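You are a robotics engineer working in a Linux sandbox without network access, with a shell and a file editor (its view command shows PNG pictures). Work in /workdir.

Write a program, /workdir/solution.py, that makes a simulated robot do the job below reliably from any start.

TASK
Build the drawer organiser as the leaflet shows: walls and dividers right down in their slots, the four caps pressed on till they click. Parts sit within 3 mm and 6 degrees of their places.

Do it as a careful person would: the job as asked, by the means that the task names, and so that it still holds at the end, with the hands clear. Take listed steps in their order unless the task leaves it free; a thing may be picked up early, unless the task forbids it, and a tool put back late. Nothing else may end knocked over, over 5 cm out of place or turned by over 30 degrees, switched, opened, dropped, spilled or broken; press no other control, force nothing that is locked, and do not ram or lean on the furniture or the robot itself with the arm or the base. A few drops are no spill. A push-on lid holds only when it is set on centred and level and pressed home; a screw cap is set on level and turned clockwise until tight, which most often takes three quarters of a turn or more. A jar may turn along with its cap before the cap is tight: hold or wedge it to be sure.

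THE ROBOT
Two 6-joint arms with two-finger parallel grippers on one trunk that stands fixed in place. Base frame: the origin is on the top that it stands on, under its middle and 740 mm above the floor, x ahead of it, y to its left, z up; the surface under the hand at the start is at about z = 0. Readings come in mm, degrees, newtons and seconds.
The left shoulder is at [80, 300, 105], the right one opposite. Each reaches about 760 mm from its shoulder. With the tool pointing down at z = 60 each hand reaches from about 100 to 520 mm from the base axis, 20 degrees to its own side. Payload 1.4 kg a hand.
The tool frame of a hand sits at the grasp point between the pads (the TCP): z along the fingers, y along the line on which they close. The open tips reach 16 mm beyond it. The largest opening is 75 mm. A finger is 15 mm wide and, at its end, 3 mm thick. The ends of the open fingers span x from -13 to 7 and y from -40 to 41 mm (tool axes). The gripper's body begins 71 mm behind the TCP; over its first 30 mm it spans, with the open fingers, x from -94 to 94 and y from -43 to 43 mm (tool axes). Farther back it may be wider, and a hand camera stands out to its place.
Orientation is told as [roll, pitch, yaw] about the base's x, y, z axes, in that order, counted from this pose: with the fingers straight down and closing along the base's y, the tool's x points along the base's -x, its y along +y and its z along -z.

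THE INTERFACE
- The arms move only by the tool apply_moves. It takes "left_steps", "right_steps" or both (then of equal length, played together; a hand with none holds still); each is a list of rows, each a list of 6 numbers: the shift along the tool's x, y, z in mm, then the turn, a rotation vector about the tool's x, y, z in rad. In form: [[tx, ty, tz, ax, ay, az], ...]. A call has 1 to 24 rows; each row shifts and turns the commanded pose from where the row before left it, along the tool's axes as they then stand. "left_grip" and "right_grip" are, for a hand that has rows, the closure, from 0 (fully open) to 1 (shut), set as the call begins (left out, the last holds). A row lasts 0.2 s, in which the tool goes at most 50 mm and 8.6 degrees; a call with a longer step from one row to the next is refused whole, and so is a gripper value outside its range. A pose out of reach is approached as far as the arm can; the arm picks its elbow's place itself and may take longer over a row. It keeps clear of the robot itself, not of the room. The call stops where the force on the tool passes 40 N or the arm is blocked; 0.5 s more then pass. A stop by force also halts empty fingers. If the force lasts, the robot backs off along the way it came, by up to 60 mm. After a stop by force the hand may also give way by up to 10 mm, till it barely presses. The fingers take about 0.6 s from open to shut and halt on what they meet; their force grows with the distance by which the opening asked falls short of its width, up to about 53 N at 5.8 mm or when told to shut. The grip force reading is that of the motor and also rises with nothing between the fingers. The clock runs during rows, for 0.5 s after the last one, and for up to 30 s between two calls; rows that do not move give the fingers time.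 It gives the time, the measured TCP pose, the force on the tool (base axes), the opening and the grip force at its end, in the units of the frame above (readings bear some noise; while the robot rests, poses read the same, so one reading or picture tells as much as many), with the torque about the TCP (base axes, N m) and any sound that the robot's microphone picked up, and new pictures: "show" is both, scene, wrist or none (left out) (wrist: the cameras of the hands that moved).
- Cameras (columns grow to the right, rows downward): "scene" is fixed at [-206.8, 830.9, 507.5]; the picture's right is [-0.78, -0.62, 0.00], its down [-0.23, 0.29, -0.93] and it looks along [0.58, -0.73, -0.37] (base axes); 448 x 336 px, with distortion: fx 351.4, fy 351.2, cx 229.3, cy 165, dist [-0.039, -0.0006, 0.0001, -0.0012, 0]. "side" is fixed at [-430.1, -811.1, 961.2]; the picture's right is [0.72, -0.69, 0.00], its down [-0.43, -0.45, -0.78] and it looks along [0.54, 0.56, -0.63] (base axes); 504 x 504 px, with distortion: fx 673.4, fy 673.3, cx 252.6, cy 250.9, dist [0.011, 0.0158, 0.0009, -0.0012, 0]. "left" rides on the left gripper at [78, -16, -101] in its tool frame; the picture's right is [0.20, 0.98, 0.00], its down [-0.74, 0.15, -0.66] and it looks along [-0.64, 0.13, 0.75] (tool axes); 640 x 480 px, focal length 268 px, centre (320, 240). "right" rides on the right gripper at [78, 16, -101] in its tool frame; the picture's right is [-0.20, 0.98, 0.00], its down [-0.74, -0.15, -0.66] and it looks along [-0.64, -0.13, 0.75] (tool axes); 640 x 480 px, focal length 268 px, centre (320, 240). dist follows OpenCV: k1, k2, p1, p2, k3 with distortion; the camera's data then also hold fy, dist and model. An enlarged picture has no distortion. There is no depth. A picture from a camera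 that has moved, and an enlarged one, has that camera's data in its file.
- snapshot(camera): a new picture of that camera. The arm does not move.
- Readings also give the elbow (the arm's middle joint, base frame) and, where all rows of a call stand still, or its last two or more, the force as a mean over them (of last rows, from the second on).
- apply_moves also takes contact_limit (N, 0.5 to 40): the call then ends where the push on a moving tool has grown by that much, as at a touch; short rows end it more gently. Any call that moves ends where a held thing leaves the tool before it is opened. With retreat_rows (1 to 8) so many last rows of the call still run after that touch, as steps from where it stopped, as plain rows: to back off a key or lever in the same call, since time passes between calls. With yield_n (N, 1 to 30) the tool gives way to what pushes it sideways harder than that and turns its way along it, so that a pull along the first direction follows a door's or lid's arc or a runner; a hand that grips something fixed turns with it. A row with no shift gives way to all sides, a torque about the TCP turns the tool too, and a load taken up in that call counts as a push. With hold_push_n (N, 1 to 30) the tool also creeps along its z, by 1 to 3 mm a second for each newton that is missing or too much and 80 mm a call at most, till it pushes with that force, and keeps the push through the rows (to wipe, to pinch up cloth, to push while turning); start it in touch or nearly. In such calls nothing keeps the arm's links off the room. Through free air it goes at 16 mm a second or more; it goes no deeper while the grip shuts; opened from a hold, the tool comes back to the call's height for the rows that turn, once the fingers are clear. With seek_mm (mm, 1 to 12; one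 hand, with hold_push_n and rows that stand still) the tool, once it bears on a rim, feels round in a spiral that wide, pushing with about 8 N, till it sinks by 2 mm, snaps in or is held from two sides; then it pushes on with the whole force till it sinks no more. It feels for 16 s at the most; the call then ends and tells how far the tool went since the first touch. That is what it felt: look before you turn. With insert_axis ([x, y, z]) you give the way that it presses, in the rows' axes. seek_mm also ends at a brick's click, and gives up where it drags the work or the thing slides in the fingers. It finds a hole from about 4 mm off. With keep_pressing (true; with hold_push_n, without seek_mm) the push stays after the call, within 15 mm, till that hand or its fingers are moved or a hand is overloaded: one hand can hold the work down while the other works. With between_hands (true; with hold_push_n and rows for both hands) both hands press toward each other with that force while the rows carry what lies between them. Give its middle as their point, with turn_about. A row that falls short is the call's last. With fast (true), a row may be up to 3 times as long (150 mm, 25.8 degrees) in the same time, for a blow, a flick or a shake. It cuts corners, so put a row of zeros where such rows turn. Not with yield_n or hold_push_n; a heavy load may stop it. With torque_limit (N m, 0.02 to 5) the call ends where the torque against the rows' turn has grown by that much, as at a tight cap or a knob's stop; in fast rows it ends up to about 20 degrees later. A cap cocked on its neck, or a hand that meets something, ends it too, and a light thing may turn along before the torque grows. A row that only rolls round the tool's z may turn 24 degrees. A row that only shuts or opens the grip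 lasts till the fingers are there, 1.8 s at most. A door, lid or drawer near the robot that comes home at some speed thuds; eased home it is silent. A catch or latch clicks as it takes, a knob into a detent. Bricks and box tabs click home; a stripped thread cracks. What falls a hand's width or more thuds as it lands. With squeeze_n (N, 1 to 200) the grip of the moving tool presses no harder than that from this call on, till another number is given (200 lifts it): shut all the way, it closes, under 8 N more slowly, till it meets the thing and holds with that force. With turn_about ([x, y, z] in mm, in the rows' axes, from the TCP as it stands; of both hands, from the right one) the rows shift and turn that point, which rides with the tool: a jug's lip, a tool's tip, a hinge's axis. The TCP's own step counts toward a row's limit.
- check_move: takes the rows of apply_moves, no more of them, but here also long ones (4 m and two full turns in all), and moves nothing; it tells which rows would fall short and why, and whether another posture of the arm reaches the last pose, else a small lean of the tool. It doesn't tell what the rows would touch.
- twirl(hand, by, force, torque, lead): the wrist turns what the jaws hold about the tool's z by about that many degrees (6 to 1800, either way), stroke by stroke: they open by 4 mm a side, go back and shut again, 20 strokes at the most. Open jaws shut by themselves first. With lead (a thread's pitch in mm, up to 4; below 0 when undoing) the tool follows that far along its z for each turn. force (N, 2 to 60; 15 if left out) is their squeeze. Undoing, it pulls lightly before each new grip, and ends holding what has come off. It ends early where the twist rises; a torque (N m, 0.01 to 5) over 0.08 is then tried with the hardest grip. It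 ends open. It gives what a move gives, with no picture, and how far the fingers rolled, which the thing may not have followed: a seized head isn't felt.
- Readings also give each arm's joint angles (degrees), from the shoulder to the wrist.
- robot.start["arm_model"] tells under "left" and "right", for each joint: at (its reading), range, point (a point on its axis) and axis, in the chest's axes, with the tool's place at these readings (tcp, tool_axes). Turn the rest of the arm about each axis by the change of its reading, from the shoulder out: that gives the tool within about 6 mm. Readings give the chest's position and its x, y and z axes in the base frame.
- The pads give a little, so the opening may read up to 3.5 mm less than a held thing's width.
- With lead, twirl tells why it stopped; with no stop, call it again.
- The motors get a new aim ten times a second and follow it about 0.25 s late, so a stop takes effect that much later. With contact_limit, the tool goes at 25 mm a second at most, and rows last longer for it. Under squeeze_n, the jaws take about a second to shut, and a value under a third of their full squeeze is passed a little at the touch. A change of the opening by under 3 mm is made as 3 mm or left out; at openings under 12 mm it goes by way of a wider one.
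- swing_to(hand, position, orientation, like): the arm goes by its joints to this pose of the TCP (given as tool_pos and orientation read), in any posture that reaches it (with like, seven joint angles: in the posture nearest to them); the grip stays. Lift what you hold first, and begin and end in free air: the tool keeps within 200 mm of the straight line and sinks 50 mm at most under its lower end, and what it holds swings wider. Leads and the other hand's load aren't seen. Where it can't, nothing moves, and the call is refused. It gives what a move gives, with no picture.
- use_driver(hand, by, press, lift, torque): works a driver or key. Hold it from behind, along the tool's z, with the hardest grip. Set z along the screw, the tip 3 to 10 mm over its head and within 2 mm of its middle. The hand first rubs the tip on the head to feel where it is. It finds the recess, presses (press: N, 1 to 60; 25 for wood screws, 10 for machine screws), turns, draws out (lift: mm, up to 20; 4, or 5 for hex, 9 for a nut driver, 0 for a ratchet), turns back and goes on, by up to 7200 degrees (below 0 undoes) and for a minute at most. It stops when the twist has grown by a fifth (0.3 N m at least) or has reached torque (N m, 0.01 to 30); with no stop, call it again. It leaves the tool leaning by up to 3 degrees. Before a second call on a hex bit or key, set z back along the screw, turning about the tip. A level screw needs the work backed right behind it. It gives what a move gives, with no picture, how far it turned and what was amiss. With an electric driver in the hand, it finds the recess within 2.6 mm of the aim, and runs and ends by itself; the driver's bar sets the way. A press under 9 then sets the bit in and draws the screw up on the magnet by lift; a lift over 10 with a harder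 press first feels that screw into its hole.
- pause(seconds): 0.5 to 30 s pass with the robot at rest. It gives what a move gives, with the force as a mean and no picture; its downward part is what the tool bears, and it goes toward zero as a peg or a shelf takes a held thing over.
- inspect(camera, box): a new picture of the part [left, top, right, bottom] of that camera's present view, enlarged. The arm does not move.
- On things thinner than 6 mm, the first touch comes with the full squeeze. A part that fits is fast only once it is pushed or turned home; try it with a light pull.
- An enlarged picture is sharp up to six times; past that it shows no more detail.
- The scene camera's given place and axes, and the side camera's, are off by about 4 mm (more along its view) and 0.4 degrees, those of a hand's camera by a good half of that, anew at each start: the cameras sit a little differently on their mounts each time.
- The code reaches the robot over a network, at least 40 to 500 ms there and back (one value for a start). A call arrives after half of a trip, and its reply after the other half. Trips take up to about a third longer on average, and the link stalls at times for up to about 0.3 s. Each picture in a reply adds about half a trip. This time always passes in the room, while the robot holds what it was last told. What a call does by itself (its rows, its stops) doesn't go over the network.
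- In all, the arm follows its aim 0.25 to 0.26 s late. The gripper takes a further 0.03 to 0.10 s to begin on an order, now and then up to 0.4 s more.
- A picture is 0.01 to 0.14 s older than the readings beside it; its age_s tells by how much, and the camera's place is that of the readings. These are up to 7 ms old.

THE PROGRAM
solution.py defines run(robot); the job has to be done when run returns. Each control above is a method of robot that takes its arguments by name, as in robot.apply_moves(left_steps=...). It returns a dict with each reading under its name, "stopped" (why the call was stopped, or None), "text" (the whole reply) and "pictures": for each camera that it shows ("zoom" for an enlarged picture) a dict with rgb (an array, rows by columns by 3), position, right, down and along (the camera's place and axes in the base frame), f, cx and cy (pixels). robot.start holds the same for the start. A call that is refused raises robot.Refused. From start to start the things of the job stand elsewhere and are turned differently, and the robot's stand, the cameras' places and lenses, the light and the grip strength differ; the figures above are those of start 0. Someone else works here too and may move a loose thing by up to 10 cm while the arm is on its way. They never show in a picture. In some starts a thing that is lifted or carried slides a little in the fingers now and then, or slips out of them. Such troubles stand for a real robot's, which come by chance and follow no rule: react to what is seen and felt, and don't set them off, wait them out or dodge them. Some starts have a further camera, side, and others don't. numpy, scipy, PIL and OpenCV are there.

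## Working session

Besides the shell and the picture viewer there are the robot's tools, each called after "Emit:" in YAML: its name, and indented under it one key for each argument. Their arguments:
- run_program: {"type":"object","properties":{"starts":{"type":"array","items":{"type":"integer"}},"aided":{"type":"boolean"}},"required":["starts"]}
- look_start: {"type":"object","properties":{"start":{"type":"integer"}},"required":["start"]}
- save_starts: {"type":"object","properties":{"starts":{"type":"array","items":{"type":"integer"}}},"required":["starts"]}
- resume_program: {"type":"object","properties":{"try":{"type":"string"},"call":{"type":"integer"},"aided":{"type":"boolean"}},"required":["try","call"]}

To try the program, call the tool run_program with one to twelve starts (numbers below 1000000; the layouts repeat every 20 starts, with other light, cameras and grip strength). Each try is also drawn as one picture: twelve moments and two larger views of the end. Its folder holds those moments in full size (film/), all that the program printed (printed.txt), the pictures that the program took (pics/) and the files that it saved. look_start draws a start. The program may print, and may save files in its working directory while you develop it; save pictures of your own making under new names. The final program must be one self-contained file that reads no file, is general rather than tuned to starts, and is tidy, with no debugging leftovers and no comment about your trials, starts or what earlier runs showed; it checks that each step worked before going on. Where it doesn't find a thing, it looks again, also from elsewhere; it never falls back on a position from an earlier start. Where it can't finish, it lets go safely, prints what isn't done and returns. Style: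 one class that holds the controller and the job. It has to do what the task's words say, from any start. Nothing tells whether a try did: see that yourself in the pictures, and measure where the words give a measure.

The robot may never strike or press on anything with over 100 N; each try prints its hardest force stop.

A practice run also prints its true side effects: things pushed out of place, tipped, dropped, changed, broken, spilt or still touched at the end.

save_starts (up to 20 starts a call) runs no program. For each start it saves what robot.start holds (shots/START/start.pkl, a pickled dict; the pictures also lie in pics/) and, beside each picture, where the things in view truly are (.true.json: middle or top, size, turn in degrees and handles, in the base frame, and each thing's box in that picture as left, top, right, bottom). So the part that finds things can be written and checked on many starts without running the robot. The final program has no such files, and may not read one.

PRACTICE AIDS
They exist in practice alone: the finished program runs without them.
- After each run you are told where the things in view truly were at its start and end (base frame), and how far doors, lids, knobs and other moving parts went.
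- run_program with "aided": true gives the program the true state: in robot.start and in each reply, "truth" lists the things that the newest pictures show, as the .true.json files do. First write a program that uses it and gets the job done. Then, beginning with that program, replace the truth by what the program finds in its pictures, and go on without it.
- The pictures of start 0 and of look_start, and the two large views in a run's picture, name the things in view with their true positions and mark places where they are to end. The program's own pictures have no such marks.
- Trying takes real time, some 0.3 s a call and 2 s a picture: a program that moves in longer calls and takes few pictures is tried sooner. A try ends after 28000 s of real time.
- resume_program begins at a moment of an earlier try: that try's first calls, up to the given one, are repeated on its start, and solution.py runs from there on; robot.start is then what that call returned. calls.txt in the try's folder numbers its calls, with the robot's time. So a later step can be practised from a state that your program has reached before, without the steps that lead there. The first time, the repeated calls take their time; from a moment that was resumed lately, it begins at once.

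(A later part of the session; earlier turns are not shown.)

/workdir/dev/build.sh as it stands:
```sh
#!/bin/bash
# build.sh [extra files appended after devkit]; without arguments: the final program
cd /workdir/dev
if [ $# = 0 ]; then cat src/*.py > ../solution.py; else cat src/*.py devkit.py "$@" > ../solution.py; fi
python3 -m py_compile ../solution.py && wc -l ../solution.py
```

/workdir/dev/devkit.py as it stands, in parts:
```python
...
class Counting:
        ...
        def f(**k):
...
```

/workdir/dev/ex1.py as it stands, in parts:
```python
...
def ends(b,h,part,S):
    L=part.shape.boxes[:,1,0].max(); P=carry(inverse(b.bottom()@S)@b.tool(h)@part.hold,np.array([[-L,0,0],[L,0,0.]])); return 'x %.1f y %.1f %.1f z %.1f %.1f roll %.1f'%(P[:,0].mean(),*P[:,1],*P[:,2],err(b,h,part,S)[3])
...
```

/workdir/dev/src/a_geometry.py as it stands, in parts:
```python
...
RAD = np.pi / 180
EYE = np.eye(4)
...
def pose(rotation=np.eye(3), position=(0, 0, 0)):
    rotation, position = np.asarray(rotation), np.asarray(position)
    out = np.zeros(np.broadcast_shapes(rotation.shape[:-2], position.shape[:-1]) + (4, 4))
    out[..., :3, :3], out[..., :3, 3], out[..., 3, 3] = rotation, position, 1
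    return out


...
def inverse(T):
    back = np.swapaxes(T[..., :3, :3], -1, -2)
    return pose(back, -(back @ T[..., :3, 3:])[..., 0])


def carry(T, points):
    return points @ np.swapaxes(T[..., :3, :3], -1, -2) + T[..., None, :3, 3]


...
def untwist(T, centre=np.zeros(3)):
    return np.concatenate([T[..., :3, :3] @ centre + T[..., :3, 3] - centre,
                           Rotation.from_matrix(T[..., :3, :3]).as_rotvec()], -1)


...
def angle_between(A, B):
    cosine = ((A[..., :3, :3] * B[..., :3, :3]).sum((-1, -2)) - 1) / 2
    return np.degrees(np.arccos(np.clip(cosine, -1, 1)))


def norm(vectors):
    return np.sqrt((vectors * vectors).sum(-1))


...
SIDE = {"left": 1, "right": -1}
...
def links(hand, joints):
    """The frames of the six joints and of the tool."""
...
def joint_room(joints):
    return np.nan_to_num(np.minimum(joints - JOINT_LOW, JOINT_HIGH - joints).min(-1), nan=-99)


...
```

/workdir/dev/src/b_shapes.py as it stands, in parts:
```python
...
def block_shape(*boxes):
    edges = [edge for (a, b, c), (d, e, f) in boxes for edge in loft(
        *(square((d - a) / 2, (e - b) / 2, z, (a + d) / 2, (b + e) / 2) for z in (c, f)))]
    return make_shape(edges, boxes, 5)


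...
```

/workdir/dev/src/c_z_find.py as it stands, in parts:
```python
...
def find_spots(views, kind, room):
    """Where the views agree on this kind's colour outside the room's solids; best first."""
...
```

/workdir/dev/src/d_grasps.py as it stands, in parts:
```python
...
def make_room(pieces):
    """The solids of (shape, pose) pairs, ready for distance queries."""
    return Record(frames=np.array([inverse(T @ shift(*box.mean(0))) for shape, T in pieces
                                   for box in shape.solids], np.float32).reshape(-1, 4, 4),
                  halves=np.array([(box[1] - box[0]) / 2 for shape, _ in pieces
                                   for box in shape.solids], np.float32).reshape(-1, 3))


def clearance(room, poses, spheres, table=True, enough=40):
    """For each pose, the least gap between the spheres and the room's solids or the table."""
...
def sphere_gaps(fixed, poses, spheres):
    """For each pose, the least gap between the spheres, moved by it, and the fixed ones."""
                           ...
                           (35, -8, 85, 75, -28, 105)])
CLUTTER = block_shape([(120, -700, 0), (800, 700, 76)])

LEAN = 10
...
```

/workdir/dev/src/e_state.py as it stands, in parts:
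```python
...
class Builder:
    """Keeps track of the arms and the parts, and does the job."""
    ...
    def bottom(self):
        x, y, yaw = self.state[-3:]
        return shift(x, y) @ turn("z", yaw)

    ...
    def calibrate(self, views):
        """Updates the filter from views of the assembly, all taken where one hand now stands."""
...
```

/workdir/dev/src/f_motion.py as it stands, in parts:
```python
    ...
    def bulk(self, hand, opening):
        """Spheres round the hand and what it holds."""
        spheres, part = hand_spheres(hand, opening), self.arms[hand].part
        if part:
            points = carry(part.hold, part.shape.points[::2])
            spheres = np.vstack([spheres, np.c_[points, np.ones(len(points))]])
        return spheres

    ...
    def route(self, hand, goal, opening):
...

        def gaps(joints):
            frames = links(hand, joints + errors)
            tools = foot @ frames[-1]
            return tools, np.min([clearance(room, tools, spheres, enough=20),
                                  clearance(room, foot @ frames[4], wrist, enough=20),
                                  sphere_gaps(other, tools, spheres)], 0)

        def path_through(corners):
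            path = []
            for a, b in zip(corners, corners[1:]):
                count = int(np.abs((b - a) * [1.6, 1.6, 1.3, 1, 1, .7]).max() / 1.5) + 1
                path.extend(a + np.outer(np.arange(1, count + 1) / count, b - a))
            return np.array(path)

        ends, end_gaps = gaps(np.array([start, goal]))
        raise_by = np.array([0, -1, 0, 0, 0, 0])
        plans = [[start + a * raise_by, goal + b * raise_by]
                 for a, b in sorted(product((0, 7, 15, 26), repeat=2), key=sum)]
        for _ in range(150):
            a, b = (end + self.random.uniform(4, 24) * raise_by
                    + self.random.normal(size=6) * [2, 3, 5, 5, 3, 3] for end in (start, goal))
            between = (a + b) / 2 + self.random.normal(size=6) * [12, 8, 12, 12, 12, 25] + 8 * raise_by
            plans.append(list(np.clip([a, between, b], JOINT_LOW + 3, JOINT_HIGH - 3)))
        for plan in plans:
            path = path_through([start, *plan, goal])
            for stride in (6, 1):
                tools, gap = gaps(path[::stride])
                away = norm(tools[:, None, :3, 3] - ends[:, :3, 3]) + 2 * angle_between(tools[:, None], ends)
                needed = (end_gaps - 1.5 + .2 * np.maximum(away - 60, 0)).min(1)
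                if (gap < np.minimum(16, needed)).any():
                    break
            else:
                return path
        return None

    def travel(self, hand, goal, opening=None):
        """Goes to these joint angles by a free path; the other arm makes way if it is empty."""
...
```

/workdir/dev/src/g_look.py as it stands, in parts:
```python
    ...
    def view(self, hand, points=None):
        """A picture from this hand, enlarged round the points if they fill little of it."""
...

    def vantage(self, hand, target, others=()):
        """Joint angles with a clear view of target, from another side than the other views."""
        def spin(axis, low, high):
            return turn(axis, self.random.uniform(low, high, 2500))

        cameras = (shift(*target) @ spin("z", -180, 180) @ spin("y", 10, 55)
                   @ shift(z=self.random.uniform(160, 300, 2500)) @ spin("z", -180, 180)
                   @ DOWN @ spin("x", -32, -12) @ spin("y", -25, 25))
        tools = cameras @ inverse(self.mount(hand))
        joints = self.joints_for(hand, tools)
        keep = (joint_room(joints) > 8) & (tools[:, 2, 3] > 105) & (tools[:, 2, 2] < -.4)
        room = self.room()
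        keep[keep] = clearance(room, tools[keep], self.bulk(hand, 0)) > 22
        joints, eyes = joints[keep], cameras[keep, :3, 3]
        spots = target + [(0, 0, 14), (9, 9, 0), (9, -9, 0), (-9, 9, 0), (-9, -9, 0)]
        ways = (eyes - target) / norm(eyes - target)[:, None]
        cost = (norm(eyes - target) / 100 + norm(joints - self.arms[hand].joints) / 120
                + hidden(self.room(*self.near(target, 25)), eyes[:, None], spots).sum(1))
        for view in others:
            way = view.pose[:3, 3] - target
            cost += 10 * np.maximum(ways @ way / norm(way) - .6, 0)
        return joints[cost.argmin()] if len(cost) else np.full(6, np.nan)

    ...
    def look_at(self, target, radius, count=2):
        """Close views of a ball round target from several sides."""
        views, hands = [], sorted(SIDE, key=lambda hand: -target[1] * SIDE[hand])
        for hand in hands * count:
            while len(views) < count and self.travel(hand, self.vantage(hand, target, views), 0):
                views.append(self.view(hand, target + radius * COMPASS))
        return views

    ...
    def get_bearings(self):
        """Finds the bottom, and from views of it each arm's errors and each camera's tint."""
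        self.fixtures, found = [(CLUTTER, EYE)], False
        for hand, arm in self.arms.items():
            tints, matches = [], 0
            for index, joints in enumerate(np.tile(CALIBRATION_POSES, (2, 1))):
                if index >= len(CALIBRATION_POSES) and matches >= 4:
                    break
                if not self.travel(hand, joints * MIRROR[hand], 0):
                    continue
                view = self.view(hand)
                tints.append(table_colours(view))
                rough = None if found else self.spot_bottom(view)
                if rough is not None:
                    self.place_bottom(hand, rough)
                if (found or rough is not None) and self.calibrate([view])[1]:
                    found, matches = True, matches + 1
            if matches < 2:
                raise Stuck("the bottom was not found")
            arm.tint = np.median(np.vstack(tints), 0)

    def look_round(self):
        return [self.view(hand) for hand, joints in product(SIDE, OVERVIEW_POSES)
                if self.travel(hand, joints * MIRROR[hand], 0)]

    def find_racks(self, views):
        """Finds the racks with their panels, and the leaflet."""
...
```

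View /workdir/dev/m.png

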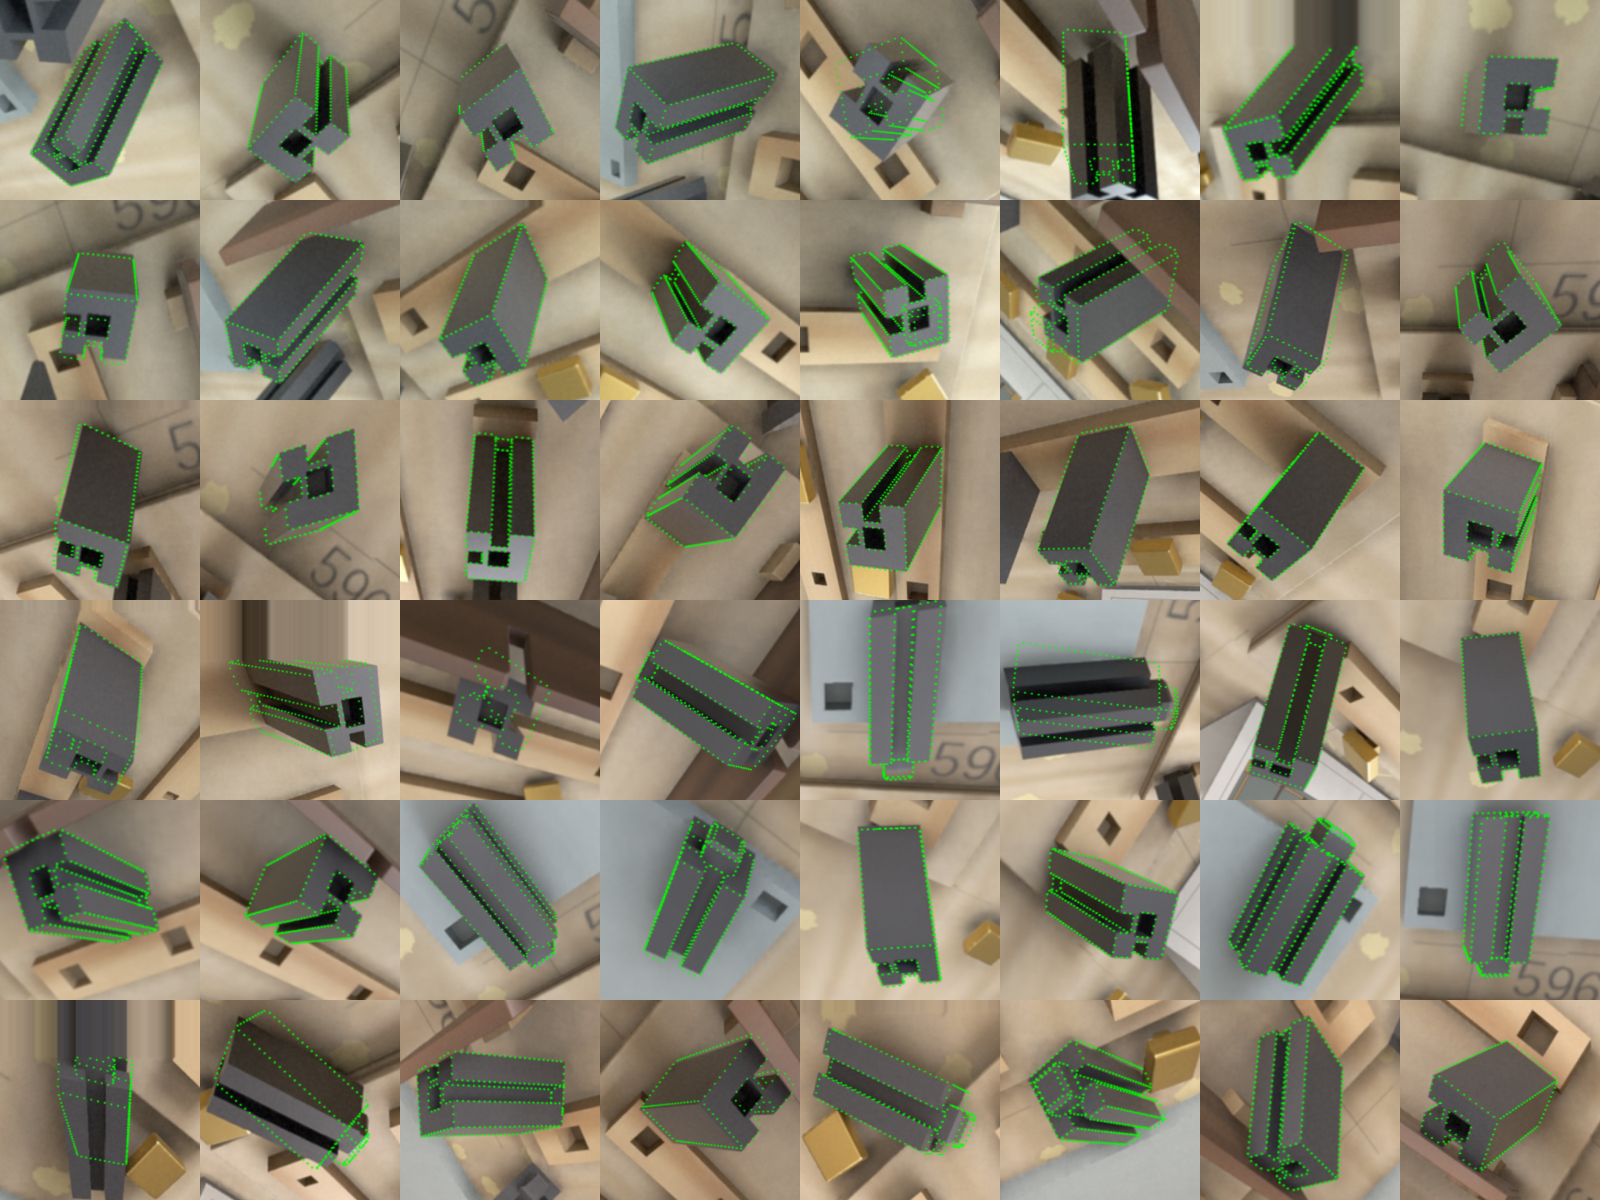

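```bash
cd /workdir/dev; python3 - <<'E'
p='src/d_grasps.py'; s=open(p).read()
s=s.replace('''CLUTTER = block_shape([(120, -700, 0), (800, 700, 76)])
''','''
# The tallest that small things stand, and the space that counts as taken before it has been seen.
CLUTTER = 76
UNSEEN = block_shape([(120, -700, 0), (800, 700, CLUTTER)], [(480, -700, 0), (800, 700, 290)])
''')
open(p,'w').write(s)
p='src/f_motion.py'; s=open(p).read()
a=s.index('        def gaps(joints):'); b=s.index('        def path_through')
s=s[:a]+'''        def gaps(joints):
            frames = links(hand, joints + errors)
            tools = foot @ frames[-1]
            return (tools, (carry(tools, spheres[:, :3])[..., 2] - spheres[:, 3]).min(1),
                    np.min([clearance(room, tools, spheres, enough=20),
                            clearance(room, foot @ frames[4], wrist, enough=20),
                            sphere_gaps(other, tools, spheres)], 0))

'''+s[b:]
s=s.replace("ends, end_gaps = gaps(np.array([start, goal]))","ends, end_heights, end_gaps = gaps(np.array([start, goal]))")
a=s.index('        for plan in plans:'); b=s.index('        return None',a)
s=s[:a]+'''        for floor, plan in product((CLUTTER + 18, 0), plans):
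            path = path_through([start, *plan, goal])
            for stride in (6, 1):
                tools, height, gap = gaps(path[::stride])
                away = norm(tools[:, None, :3, 3] - ends[:, :3, 3]) + 2 * angle_between(tools[:, None], ends)
                beyond = np.maximum(away - 60, 0)
                if ((gap < np.minimum(16, (end_gaps - 1.5 + .2 * beyond).min(1))).any()
                        or (height < np.minimum(floor, (end_heights - 2 + .4 * beyond).min(1))).any()):
                    break
            else:
                return path
'''+s[b:]
open(p,'w').write(s)
p='src/g_look.py'; s=open(p).read()
s=s.replace('[(CLUTTER, EYE)]','[(UNSEEN, EYE)]')
s=s.replace('''        keep = (joint_room(joints) > 8) & (tools[:, 2, 3] > 105) & (tools[:, 2, 2] < -.4)
        room = self.room()
        keep[keep] = clearance(room, tools[keep], self.bulk(hand, 0)) > 22
''','''        keep, spheres = (joint_room(joints) > 8) & (tools[:, 2, 2] < -.5), self.bulk(hand, 0)
        keep[keep] = clearance(self.room(), tools[keep], spheres) > 22
        keep[keep] = clearance(make_room([]), tools[keep], spheres, enough=200) > CLUTTER + 22
''')
s=s.replace('''        cost = (norm(eyes - target) / 100 + norm(joints - self.arms[hand].joints) / 120
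''','''        cost = (norm(eyes - target) / 100 + hurry * norm(joints - self.arms[hand].joints) / 120
''').replace('def vantage(self, hand, target, others=()):','def vantage(self, hand, target, others=(), hurry=1):')
open(p,'w').write(s)
E
cat > ex4.py <<'E'
def pack(v): return Record(**{**vars(v),'image':np.float16(v.image),'distances':None})
def run(robot):
    b=Builder(Counting(robot)); b.get_bearings()
    for h in SIDE:
        V=[]; o=[]
        for i in range(14):
            tg=carry(b.bottom(),np.array([[*b.random.uniform(-1,1,2)*[70,50],12]]))[0]
            if not b.travel(h,b.vantage(h,tg,V[-1:],-2*(i%2)),0): o.append('x'); continue
            v=b.view(h); C=v.pose; P=b.bottom(); f,ok=b.calibrate([v]); V.append(v)
            e=untwist(f.pose@inverse(P),tg); o.append('%.1f/%.2f'%(norm(e[:3]),norm(e[3:])/RAD)+'!'*(not ok))
        print(h,*o)
    V=b.look_round(); b.find_racks(V); out=[]
    for kind in ('post','cap'):
        sp=find_spots(V,kind,b.room())
        for p,w in sp[:7 if kind=='post' else 5]:
            vs=b.look_at(p,60 if kind=='post' else 32,3); out.append((kind,p,w,[pack(v) for v in vs]))
    pickle.dump(dict(V=[pack(v) for v in V],out=out,state={k:v for k,v in b.__dict__.items() if k not in('robot','reply')},truth=robot.start['truth']),open('data.pkl','wb'))
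E
./build.sh ex4.py
```

```text
1368 ../solution.py
```

Emit:
run_program:
  starts: [110,111,112,117,118,119]
  aided: true

```text
start 110: the program ran to its end; ended at 589 s after 218 calls; force stops 0; side effects: none; picture: runs/029_start110/film.png
truly, at the start (base frame, mm): organiser bottom middle [334.0, -109.0, 6.0], turned -169.0 degrees; corner post middle [369.0, 274.0, 21.0], turned -28.0 degrees; corner post middle [430.0, 31.0, 19.0], turned -79.0 degrees; corner post middle [405.0, 174.0, 41.0], turned -90.0 degrees; corner post middle [382.0, 81.0, 41.0], turned 82.0 degrees; long organiser wall middle [248.0, 205.0, 37.0], turned -90.0 degrees; short organiser wall middle [325.0, -311.0, 37.0], turned 0.0 degrees; long organiser wall middle [294.0, 205.0, 37.0], turned -90.0 degrees; short organiser wall middle [325.0, -359.0, 37.0], turned 0.0 degrees; long divider middle [338.0, 205.0, 37.0], turned -90.0 degrees; cross divider middle [325.0, -407.0, 37.0], turned 0.0 degrees; cross divider middle [326.0, -455.0, 37.0], turned 0.0 degrees; cross divider middle [326.0, -503.0, 37.0], turned 0.0 degrees; post cap middle [524.0, 273.0, 9.0], turned -179.0 degrees; post cap middle [382.0, 235.0, 17.0], turned -31.0 degrees; post cap middle [470.0, 174.0, 19.0], turned -90.0 degrees
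truly, at the end (base frame, mm): organiser bottom middle [334.0, -109.0, 6.0], turned -169.0 degrees; corner post middle [369.0, 274.0, 21.0], turned -28.0 degrees; corner post middle [430.0, 31.0, 19.0], turned -79.0 degrees; corner post middle [405.0, 174.0, 41.0], turned -90.0 degrees; corner post middle [382.0, 81.0, 41.0], turned 82.0 degrees; long organiser wall middle [248.0, 205.0, 37.0], turned -90.0 degrees; short organiser wall middle [325.0, -311.0, 37.0], turned 0.0 degrees; long organiser wall middle [294.0, 205.0, 37.0], turned -90.0 degrees; short organiser wall middle [325.0, -359.0, 37.0], turned 0.0 degrees; long divider middle [338.0, 205.0, 37.0], turned -90.0 degrees; cross divider middle [325.0, -407.0, 37.0], turned 0.0 degrees; cross divider middle [326.0, -455.0, 37.0], turned 0.0 degrees; cross divider middle [326.0, -503.0, 37.0], turned 0.0 degrees; post cap middle [524.0, 273.0, 9.0], turned -179.0 degrees; post cap middle [382.0, 235.0, 17.0], turned -31.0 degrees; post cap middle [470.0, 174.0, 19.0], turned -90.0 degrees
left 1.7/0.18 1.4/0.38 0.7/0.04 0.6/0.08 1.0/0.11 1.3/0.11 0.9/0.13 0.7/0.11 0.9/0.20 1.0/0.10 1.0/0.10 0.4/0.09 1.0/0.08 0.3/0.05
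right 0.6/0.40 2.1/0.22 0.6/0.10 0.8/0.12! 1.6/0.24 1.7/0.18 0.5/0.06 0.8/0.15 0.7/0.10 0.9/0.16 0.4/0.08 1.9/0.29 0.5/0.10 1.4/0.28
    rack 0.6067621 [294.3 204.   -0.2]
    rack 0.71264917 [ 320.1 -408.8   -1. ]

start 111: the program ran to its end; ended at 599 s after 218 calls; force stops 0; side effects: none; picture: runs/029_start111/film.png
truly, at the start (base frame, mm): organiser bottom middle [322.0, -5.0, 6.0], turned 83.0 degrees; corner post middle [405.0, 398.0, 41.0], turned -90.0 degrees; corner post middle [443.0, 154.0, 32.0], turned -71.0 degrees; corner post middle [369.0, 247.0, 25.0], turned -25.0 degrees; corner post middle [371.0, 191.0, 21.0], turned -22.0 degrees; long organiser wall middle [248.0, 305.0, 37.0], turned -90.0 degrees; short organiser wall middle [349.0, -213.0, 37.0], turned -5.0 degrees; long organiser wall middle [294.0, 305.0, 37.0], turned -90.0 degrees; short organiser wall middle [345.0, -261.0, 37.0], turned -5.0 degrees; long divider middle [338.0, 305.0, 37.0], turned -90.0 degrees; cross divider middle [341.0, -309.0, 37.0], turned -5.0 degrees; cross divider middle [337.0, -357.0, 37.0], turned -5.0 degrees; cross divider middle [333.0, -405.0, 37.0], turned -5.0 degrees; post cap middle [470.0, 398.0, 19.0], turned -90.0 degrees; post cap middle [470.0, 336.0, 19.0], turned -90.0 degrees; post cap middle [497.0, 259.0, 18.0], turned 69.0 degrees
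truly, at the end (base frame, mm): organiser bottom middle [322.0, -5.0, 6.0], turned 83.0 degrees; corner post middle [405.0, 398.0, 41.0], turned -90.0 degrees; corner post middle [443.0, 154.0, 32.0], turned -71.0 degrees; corner post middle [369.0, 247.0, 25.0], turned -25.0 degrees; corner post middle [371.0, 191.0, 21.0], turned -22.0 degrees; long organiser wall middle [248.0, 305.0, 37.0], turned -90.0 degrees; short organiser wall middle [349.0, -213.0, 37.0], turned -5.0 degrees; long organiser wall middle [294.0, 305.0, 37.0], turned -90.0 degrees; short organiser wall middle [345.0, -261.0, 37.0], turned -5.0 degrees; long divider middle [338.0, 305.0, 37.0], turned -90.0 degrees; cross divider middle [341.0, -309.0, 37.0], turned -5.0 degrees; cross divider middle [337.0, -357.0, 37.0], turned -5.0 degrees; cross divider middle [333.0, -405.0, 37.0], turned -5.0 degrees; post cap middle [470.0, 398.0, 19.0], turned -90.0 degrees; post cap middle [470.0, 336.0, 19.0], turned -90.0 degrees; post cap middle [497.0, 259.0, 18.0], turned 69.0 degrees
left 1.2/0.19 0.8/0.33 0.3/0.06 0.9/0.12 0.8/0.09 1.1/0.13 0.6/0.17 0.6/0.10 0.2/0.07 0.3/0.09 0.4/0.05 0.3/0.06 0.2/0.04 0.4/0.07
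right 2.2/0.21 0.8/0.29 0.3/0.10 0.4/0.14 1.1/0.16 1.1/0.24 1.3/0.23 0.8/0.05 0.5/0.08 0.3/0.05 0.8/0.07 0.3/0.11 0.8/0.09 0.3/0.04
    rack 0.64793205 [280.4 311.3  -1. ]
    rack 0.6473499 [ 337.3 -302.     0.4]

start 112: the program ran to its end; ended at 578 s after 215 calls; force stops 0; side effects: none; picture: runs/029_start112/film.png
truly, at the start (base frame, mm): organiser bottom middle [281.0, -25.0, 6.0], turned -173.0 degrees; corner post middle [315.0, 336.0, 41.0], turned -30.0 degrees; corner post middle [379.0, 334.0, 33.0], turned -86.0 degrees; corner post middle [349.0, 274.0, 41.0], turned -87.0 degrees; corner post middle [352.0, 212.0, 41.0], turned -87.0 degrees; long organiser wall middle [191.0, 297.0, 37.0], turned -87.0 degrees; short organiser wall middle [265.0, -203.0, 37.0], turned 1.0 degrees; long organiser wall middle [237.0, 300.0, 37.0], turned -87.0 degrees; short organiser wall middle [266.0, -251.0, 37.0], turned 1.0 degrees; long divider middle [283.0, 302.0, 37.0], turned -87.0 degrees; cross divider middle [267.0, -299.0, 37.0], turned 1.0 degrees; cross divider middle [268.0, -347.0, 37.0], turned 1.0 degrees; cross divider middle [268.0, -395.0, 37.0], turned 1.0 degrees; post cap middle [435.0, 393.0, 18.0], turned 96.0 degrees; post cap middle [411.0, 339.0, 19.0], turned -89.0 degrees; post cap middle [414.0, 278.0, 19.0], turned -87.0 degrees
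truly, at the end (base frame, mm): organiser bottom middle [281.0, -25.0, 6.0], turned -173.0 degrees; corner post middle [315.0, 336.0, 41.0], turned -30.0 degrees; corner post middle [379.0, 334.0, 33.0], turned -86.0 degrees; corner post middle [349.0, 274.0, 41.0], turned -87.0 degrees; corner post middle [352.0, 212.0, 41.0], turned -87.0 degrees; long organiser wall middle [191.0, 297.0, 37.0], turned -87.0 degrees; short organiser wall middle [265.0, -203.0, 37.0], turned 1.0 degrees; long organiser wall middle [237.0, 300.0, 37.0], turned -87.0 degrees; short organiser wall middle [266.0, -251.0, 37.0], turned 1.0 degrees; long divider middle [283.0, 302.0, 37.0], turned -87.0 degrees; cross divider middle [267.0, -299.0, 37.0], turned 1.0 degrees; cross divider middle [268.0, -347.0, 37.0], turned 1.0 degrees; cross divider middle [268.0, -395.0, 37.0], turned 1.0 degrees; post cap middle [435.0, 393.0, 18.0], turned 96.0 degrees; post cap middle [411.0, 339.0, 19.0], turned -89.0 degrees; post cap middle [414.0, 278.0, 19.0], turned -87.0 degrees
left 1.9/0.22 1.5/0.27 0.4/0.08 1.0/0.21 0.1/0.04 0.6/0.10 0.7/0.09 1.3/0.16 0.2/0.09 1.0/0.14 1.3/0.17 0.4/0.06 0.5/0.07 0.8/0.08
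right 0.9/0.18 2.3/0.31 0.3/0.10 0.9/0.09 0.7/0.15 0.7/0.08 0.2/0.13 0.7/0.19 0.2/0.06 0.8/0.16 0.6/0.07 0.8/0.12 0.5/0.09 0.3/0.09
    rack 0.69940174 [222.1 301.1  -0.3]
    rack 0.71184844 [ 254.7 -299.2    0.4]

start 117: the program ran to its end; ended at 630 s after 219 calls; force stops 0; side effects: none; picture: runs/029_start117/film.png
truly, at the start (base frame, mm): organiser bottom middle [437.0, 53.0, 6.0], turned 177.0 degrees; corner post middle [466.0, 458.0, 30.0], turned -91.0 degrees; corner post middle [516.0, 203.0, 32.0], turned 68.0 degrees; corner post middle [405.0, 324.0, 41.0], turned -90.0 degrees; corner post middle [371.0, 193.0, 12.0], turned -56.0 degrees; long organiser wall middle [248.0, 355.0, 37.0], turned -90.0 degrees; short organiser wall middle [329.0, -163.0, 37.0], turned 11.0 degrees; long organiser wall middle [294.0, 355.0, 37.0], turned -90.0 degrees; short organiser wall middle [338.0, -211.0, 37.0], turned 11.0 degrees; long divider middle [340.0, 355.0, 37.0], turned -90.0 degrees; cross divider middle [346.0, -258.0, 37.0], turned 11.0 degrees; cross divider middle [355.0, -305.0, 37.0], turned 11.0 degrees; cross divider middle [364.0, -352.0, 37.0], turned 11.0 degrees; post cap middle [378.0, 449.0, 18.0], turned -76.0 degrees; post cap middle [430.0, 395.0, 17.0], turned 106.0 degrees; post cap middle [470.0, 324.0, 19.0], turned -90.0 degrees
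truly, at the end (base frame, mm): organiser bottom middle [437.0, 53.0, 6.0], turned 177.0 degrees; corner post middle [466.0, 458.0, 30.0], turned -91.0 degrees; corner post middle [516.0, 203.0, 32.0], turned 68.0 degrees; corner post middle [405.0, 324.0, 41.0], turned -90.0 degrees; corner post middle [371.0, 193.0, 12.0], turned -56.0 degrees; long organiser wall middle [248.0, 355.0, 37.0], turned -90.0 degrees; short organiser wall middle [329.0, -163.0, 37.0], turned 11.0 degrees; long organiser wall middle [294.0, 355.0, 37.0], turned -90.0 degrees; short organiser wall middle [338.0, -211.0, 37.0], turned 11.0 degrees; long divider middle [340.0, 355.0, 37.0], turned -90.0 degrees; cross divider middle [346.0, -258.0, 37.0], turned 11.0 degrees; cross divider middle [355.0, -305.0, 37.0], turned 11.0 degrees; cross divider middle [364.0, -352.0, 37.0], turned 11.0 degrees; post cap middle [378.0, 449.0, 18.0], turned -76.0 degrees; post cap middle [430.0, 395.0, 17.0], turned 106.0 degrees; post cap middle [470.0, 324.0, 19.0], turned -90.0 degrees
left 0.9/0.22 1.3/0.27 1.4/0.23 0.7/0.15 0.2/0.06 0.7/0.18 0.5/0.07 0.4/0.08 0.3/0.06 0.5/0.08 0.9/0.14 0.2/0.04 1.4/0.23 0.5/0.09
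right 1.9/0.07 1.8/0.63 0.8/0.12 1.3/0.17 0.3/0.04 0.3/0.11 0.7/0.08 0.9/0.14 0.3/0.06 0.4/0.07 0.4/0.07 0.9/0.12 0.7/0.11 0.4/0.07
    rack 0.7478 [288.8 355.7  -0.5]
    rack 0.72840977 [ 339.5 -258.9   -1.3]

start 118: the program ran to its end; ended at 558 s after 218 calls; force stops 0; side effects: none; picture: runs/029_start118/film.png
truly, at the start (base frame, mm): organiser bottom middle [443.0, -26.0, 6.0], turned -179.0 degrees; corner post middle [443.0, 407.0, 41.0], turned -141.0 degrees; corner post middle [514.0, 143.0, 32.0], turned 84.0 degrees; corner post middle [452.0, 153.0, 12.0], turned 91.0 degrees; corner post middle [379.0, 217.0, 41.0], turned 92.0 degrees; long organiser wall middle [248.0, 305.0, 37.0], turned -90.0 degrees; short organiser wall middle [361.0, -200.0, 37.0], turned -8.0 degrees; long organiser wall middle [294.0, 305.0, 37.0], turned -90.0 degrees; short organiser wall middle [355.0, -247.0, 37.0], turned -8.0 degrees; long divider middle [340.0, 305.0, 37.0], turned -90.0 degrees; cross divider middle [348.0, -295.0, 37.0], turned -8.0 degrees; cross divider middle [342.0, -342.0, 37.0], turned -8.0 degrees; cross divider middle [335.0, -390.0, 37.0], turned -8.0 degrees; post cap middle [493.0, 408.0, 17.0], turned -2.0 degrees; post cap middle [446.0, 341.0, 17.0], turned 12.0 degrees; post cap middle [521.0, 299.0, 14.0], turned -93.0 degrees
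truly, at the end (base frame, mm): organiser bottom middle [443.0, -26.0, 6.0], turned -179.0 degrees; corner post middle [443.0, 407.0, 41.0], turned -141.0 degrees; corner post middle [514.0, 143.0, 32.0], turned 84.0 degrees; corner post middle [452.0, 153.0, 12.0], turned 91.0 degrees; corner post middle [379.0, 217.0, 41.0], turned 92.0 degrees; long organiser wall middle [248.0, 305.0, 37.0], turned -90.0 degrees; short organiser wall middle [361.0, -200.0, 37.0], turned -8.0 degrees; long organiser wall middle [294.0, 305.0, 37.0], turned -90.0 degrees; short organiser wall middle [355.0, -247.0, 37.0], turned -8.0 degrees; long divider middle [340.0, 305.0, 37.0], turned -90.0 degrees; cross divider middle [348.0, -295.0, 37.0], turned -8.0 degrees; cross divider middle [342.0, -342.0, 37.0], turned -8.0 degrees; cross divider middle [335.0, -390.0, 37.0], turned -8.0 degrees; post cap middle [493.0, 408.0, 17.0], turned -2.0 degrees; post cap middle [446.0, 341.0, 17.0], turned 12.0 degrees; post cap middle [521.0, 299.0, 14.0], turned -93.0 degrees
left 5.3/0.59 1.8/0.08 1.8/0.26 0.7/0.06 0.4/0.13 0.6/0.06 1.2/0.16 0.5/0.08 0.4/0.08 0.8/0.11 0.5/0.08 0.4/0.10 0.3/0.04 0.5/0.06
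right 2.0/0.19 1.8/0.30 2.6/0.33 1.6/0.18 0.7/0.07 0.7/0.15 0.6/0.07 0.2/0.07 0.4/0.06 1.0/0.10 0.3/0.03 0.3/0.08 1.4/0.19 0.9/0.06
    rack 0.69784 [291.3 305.8  -0.4]
    rack 0.69532084 [ 350.5 -294.4    0.1]

start 119: the program ran to its end; ended at 576 s after 221 calls; force stops 0; side effects: none; picture: runs/029_start119/film.png
truly, at the start (base frame, mm): organiser bottom middle [403.0, 51.0, 6.0], turned 170.0 degrees; corner post middle [439.0, 447.0, 33.0], turned 179.0 degrees; corner post middle [593.0, 212.0, 32.0], turned -44.0 degrees; corner post middle [439.0, 241.0, 30.0], turned 51.0 degrees; corner post middle [466.0, 189.0, 12.0], turned -165.0 degrees; long organiser wall middle [248.0, 355.0, 37.0], turned -90.0 degrees; short organiser wall middle [318.0, -149.0, 37.0], turned 5.0 degrees; long organiser wall middle [294.0, 355.0, 37.0], turned -90.0 degrees; short organiser wall middle [322.0, -197.0, 37.0], turned 5.0 degrees; long divider middle [340.0, 355.0, 37.0], turned -90.0 degrees; cross divider middle [326.0, -245.0, 37.0], turned 5.0 degrees; cross divider middle [330.0, -292.0, 37.0], turned 5.0 degrees; cross divider middle [335.0, -340.0, 37.0], turned 5.0 degrees; post cap middle [471.0, 448.0, 19.0], turned -91.0 degrees; post cap middle [470.0, 386.0, 19.0], turned -90.0 degrees; post cap middle [470.0, 324.0, 19.0], turned -90.0 degrees
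truly, at the end (base frame, mm): organiser bottom middle [403.0, 51.0, 6.0], turned 170.0 degrees; corner post middle [439.0, 447.0, 33.0], turned 179.0 degrees; corner post middle [593.0, 212.0, 32.0], turned -44.0 degrees; corner post middle [439.0, 241.0, 30.0], turned 51.0 degrees; corner post middle [466.0, 189.0, 12.0], turned -165.0 degrees; long organiser wall middle [248.0, 355.0, 37.0], turned -90.0 degrees; short organiser wall middle [318.0, -149.0, 37.0], turned 5.0 degrees; long organiser wall middle [294.0, 355.0, 37.0], turned -90.0 degrees; short organiser wall middle [322.0, -197.0, 37.0], turned 5.0 degrees; long divider middle [340.0, 355.0, 37.0], turned -90.0 degrees; cross divider middle [326.0, -245.0, 37.0], turned 5.0 degrees; cross divider middle [330.0, -292.0, 37.0], turned 5.0 degrees; cross divider middle [335.0, -340.0, 37.0], turned 5.0 degrees; post cap middle [471.0, 448.0, 19.0], turned -91.0 degrees; post cap middle [470.0, 386.0, 19.0], turned -90.0 degrees; post cap middle [470.0, 324.0, 19.0], turned -90.0 degrees
left 1.4/0.12 2.2/0.22 0.4/0.13 1.2/0.20 0.5/0.10 0.7/0.14 0.4/0.08 0.7/0.08 0.7/0.18 0.9/0.12 0.7/0.10 0.8/0.12 0.2/0.06 0.7/0.10
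right 1.4/0.15 0.9/0.31 1.3/0.16 1.5/0.21 0.4/0.09 0.4/0.03 1.2/0.12 1.5/0.23 0.3/0.09 0.3/0.08 0.2/0.04 0.3/0.03 0.2/0.02 0.4/0.05
    rack 0.67841434 [288.4 361.   -1.6]
    rack 0.67593074 [ 329.9 -238.7    0.7]
```

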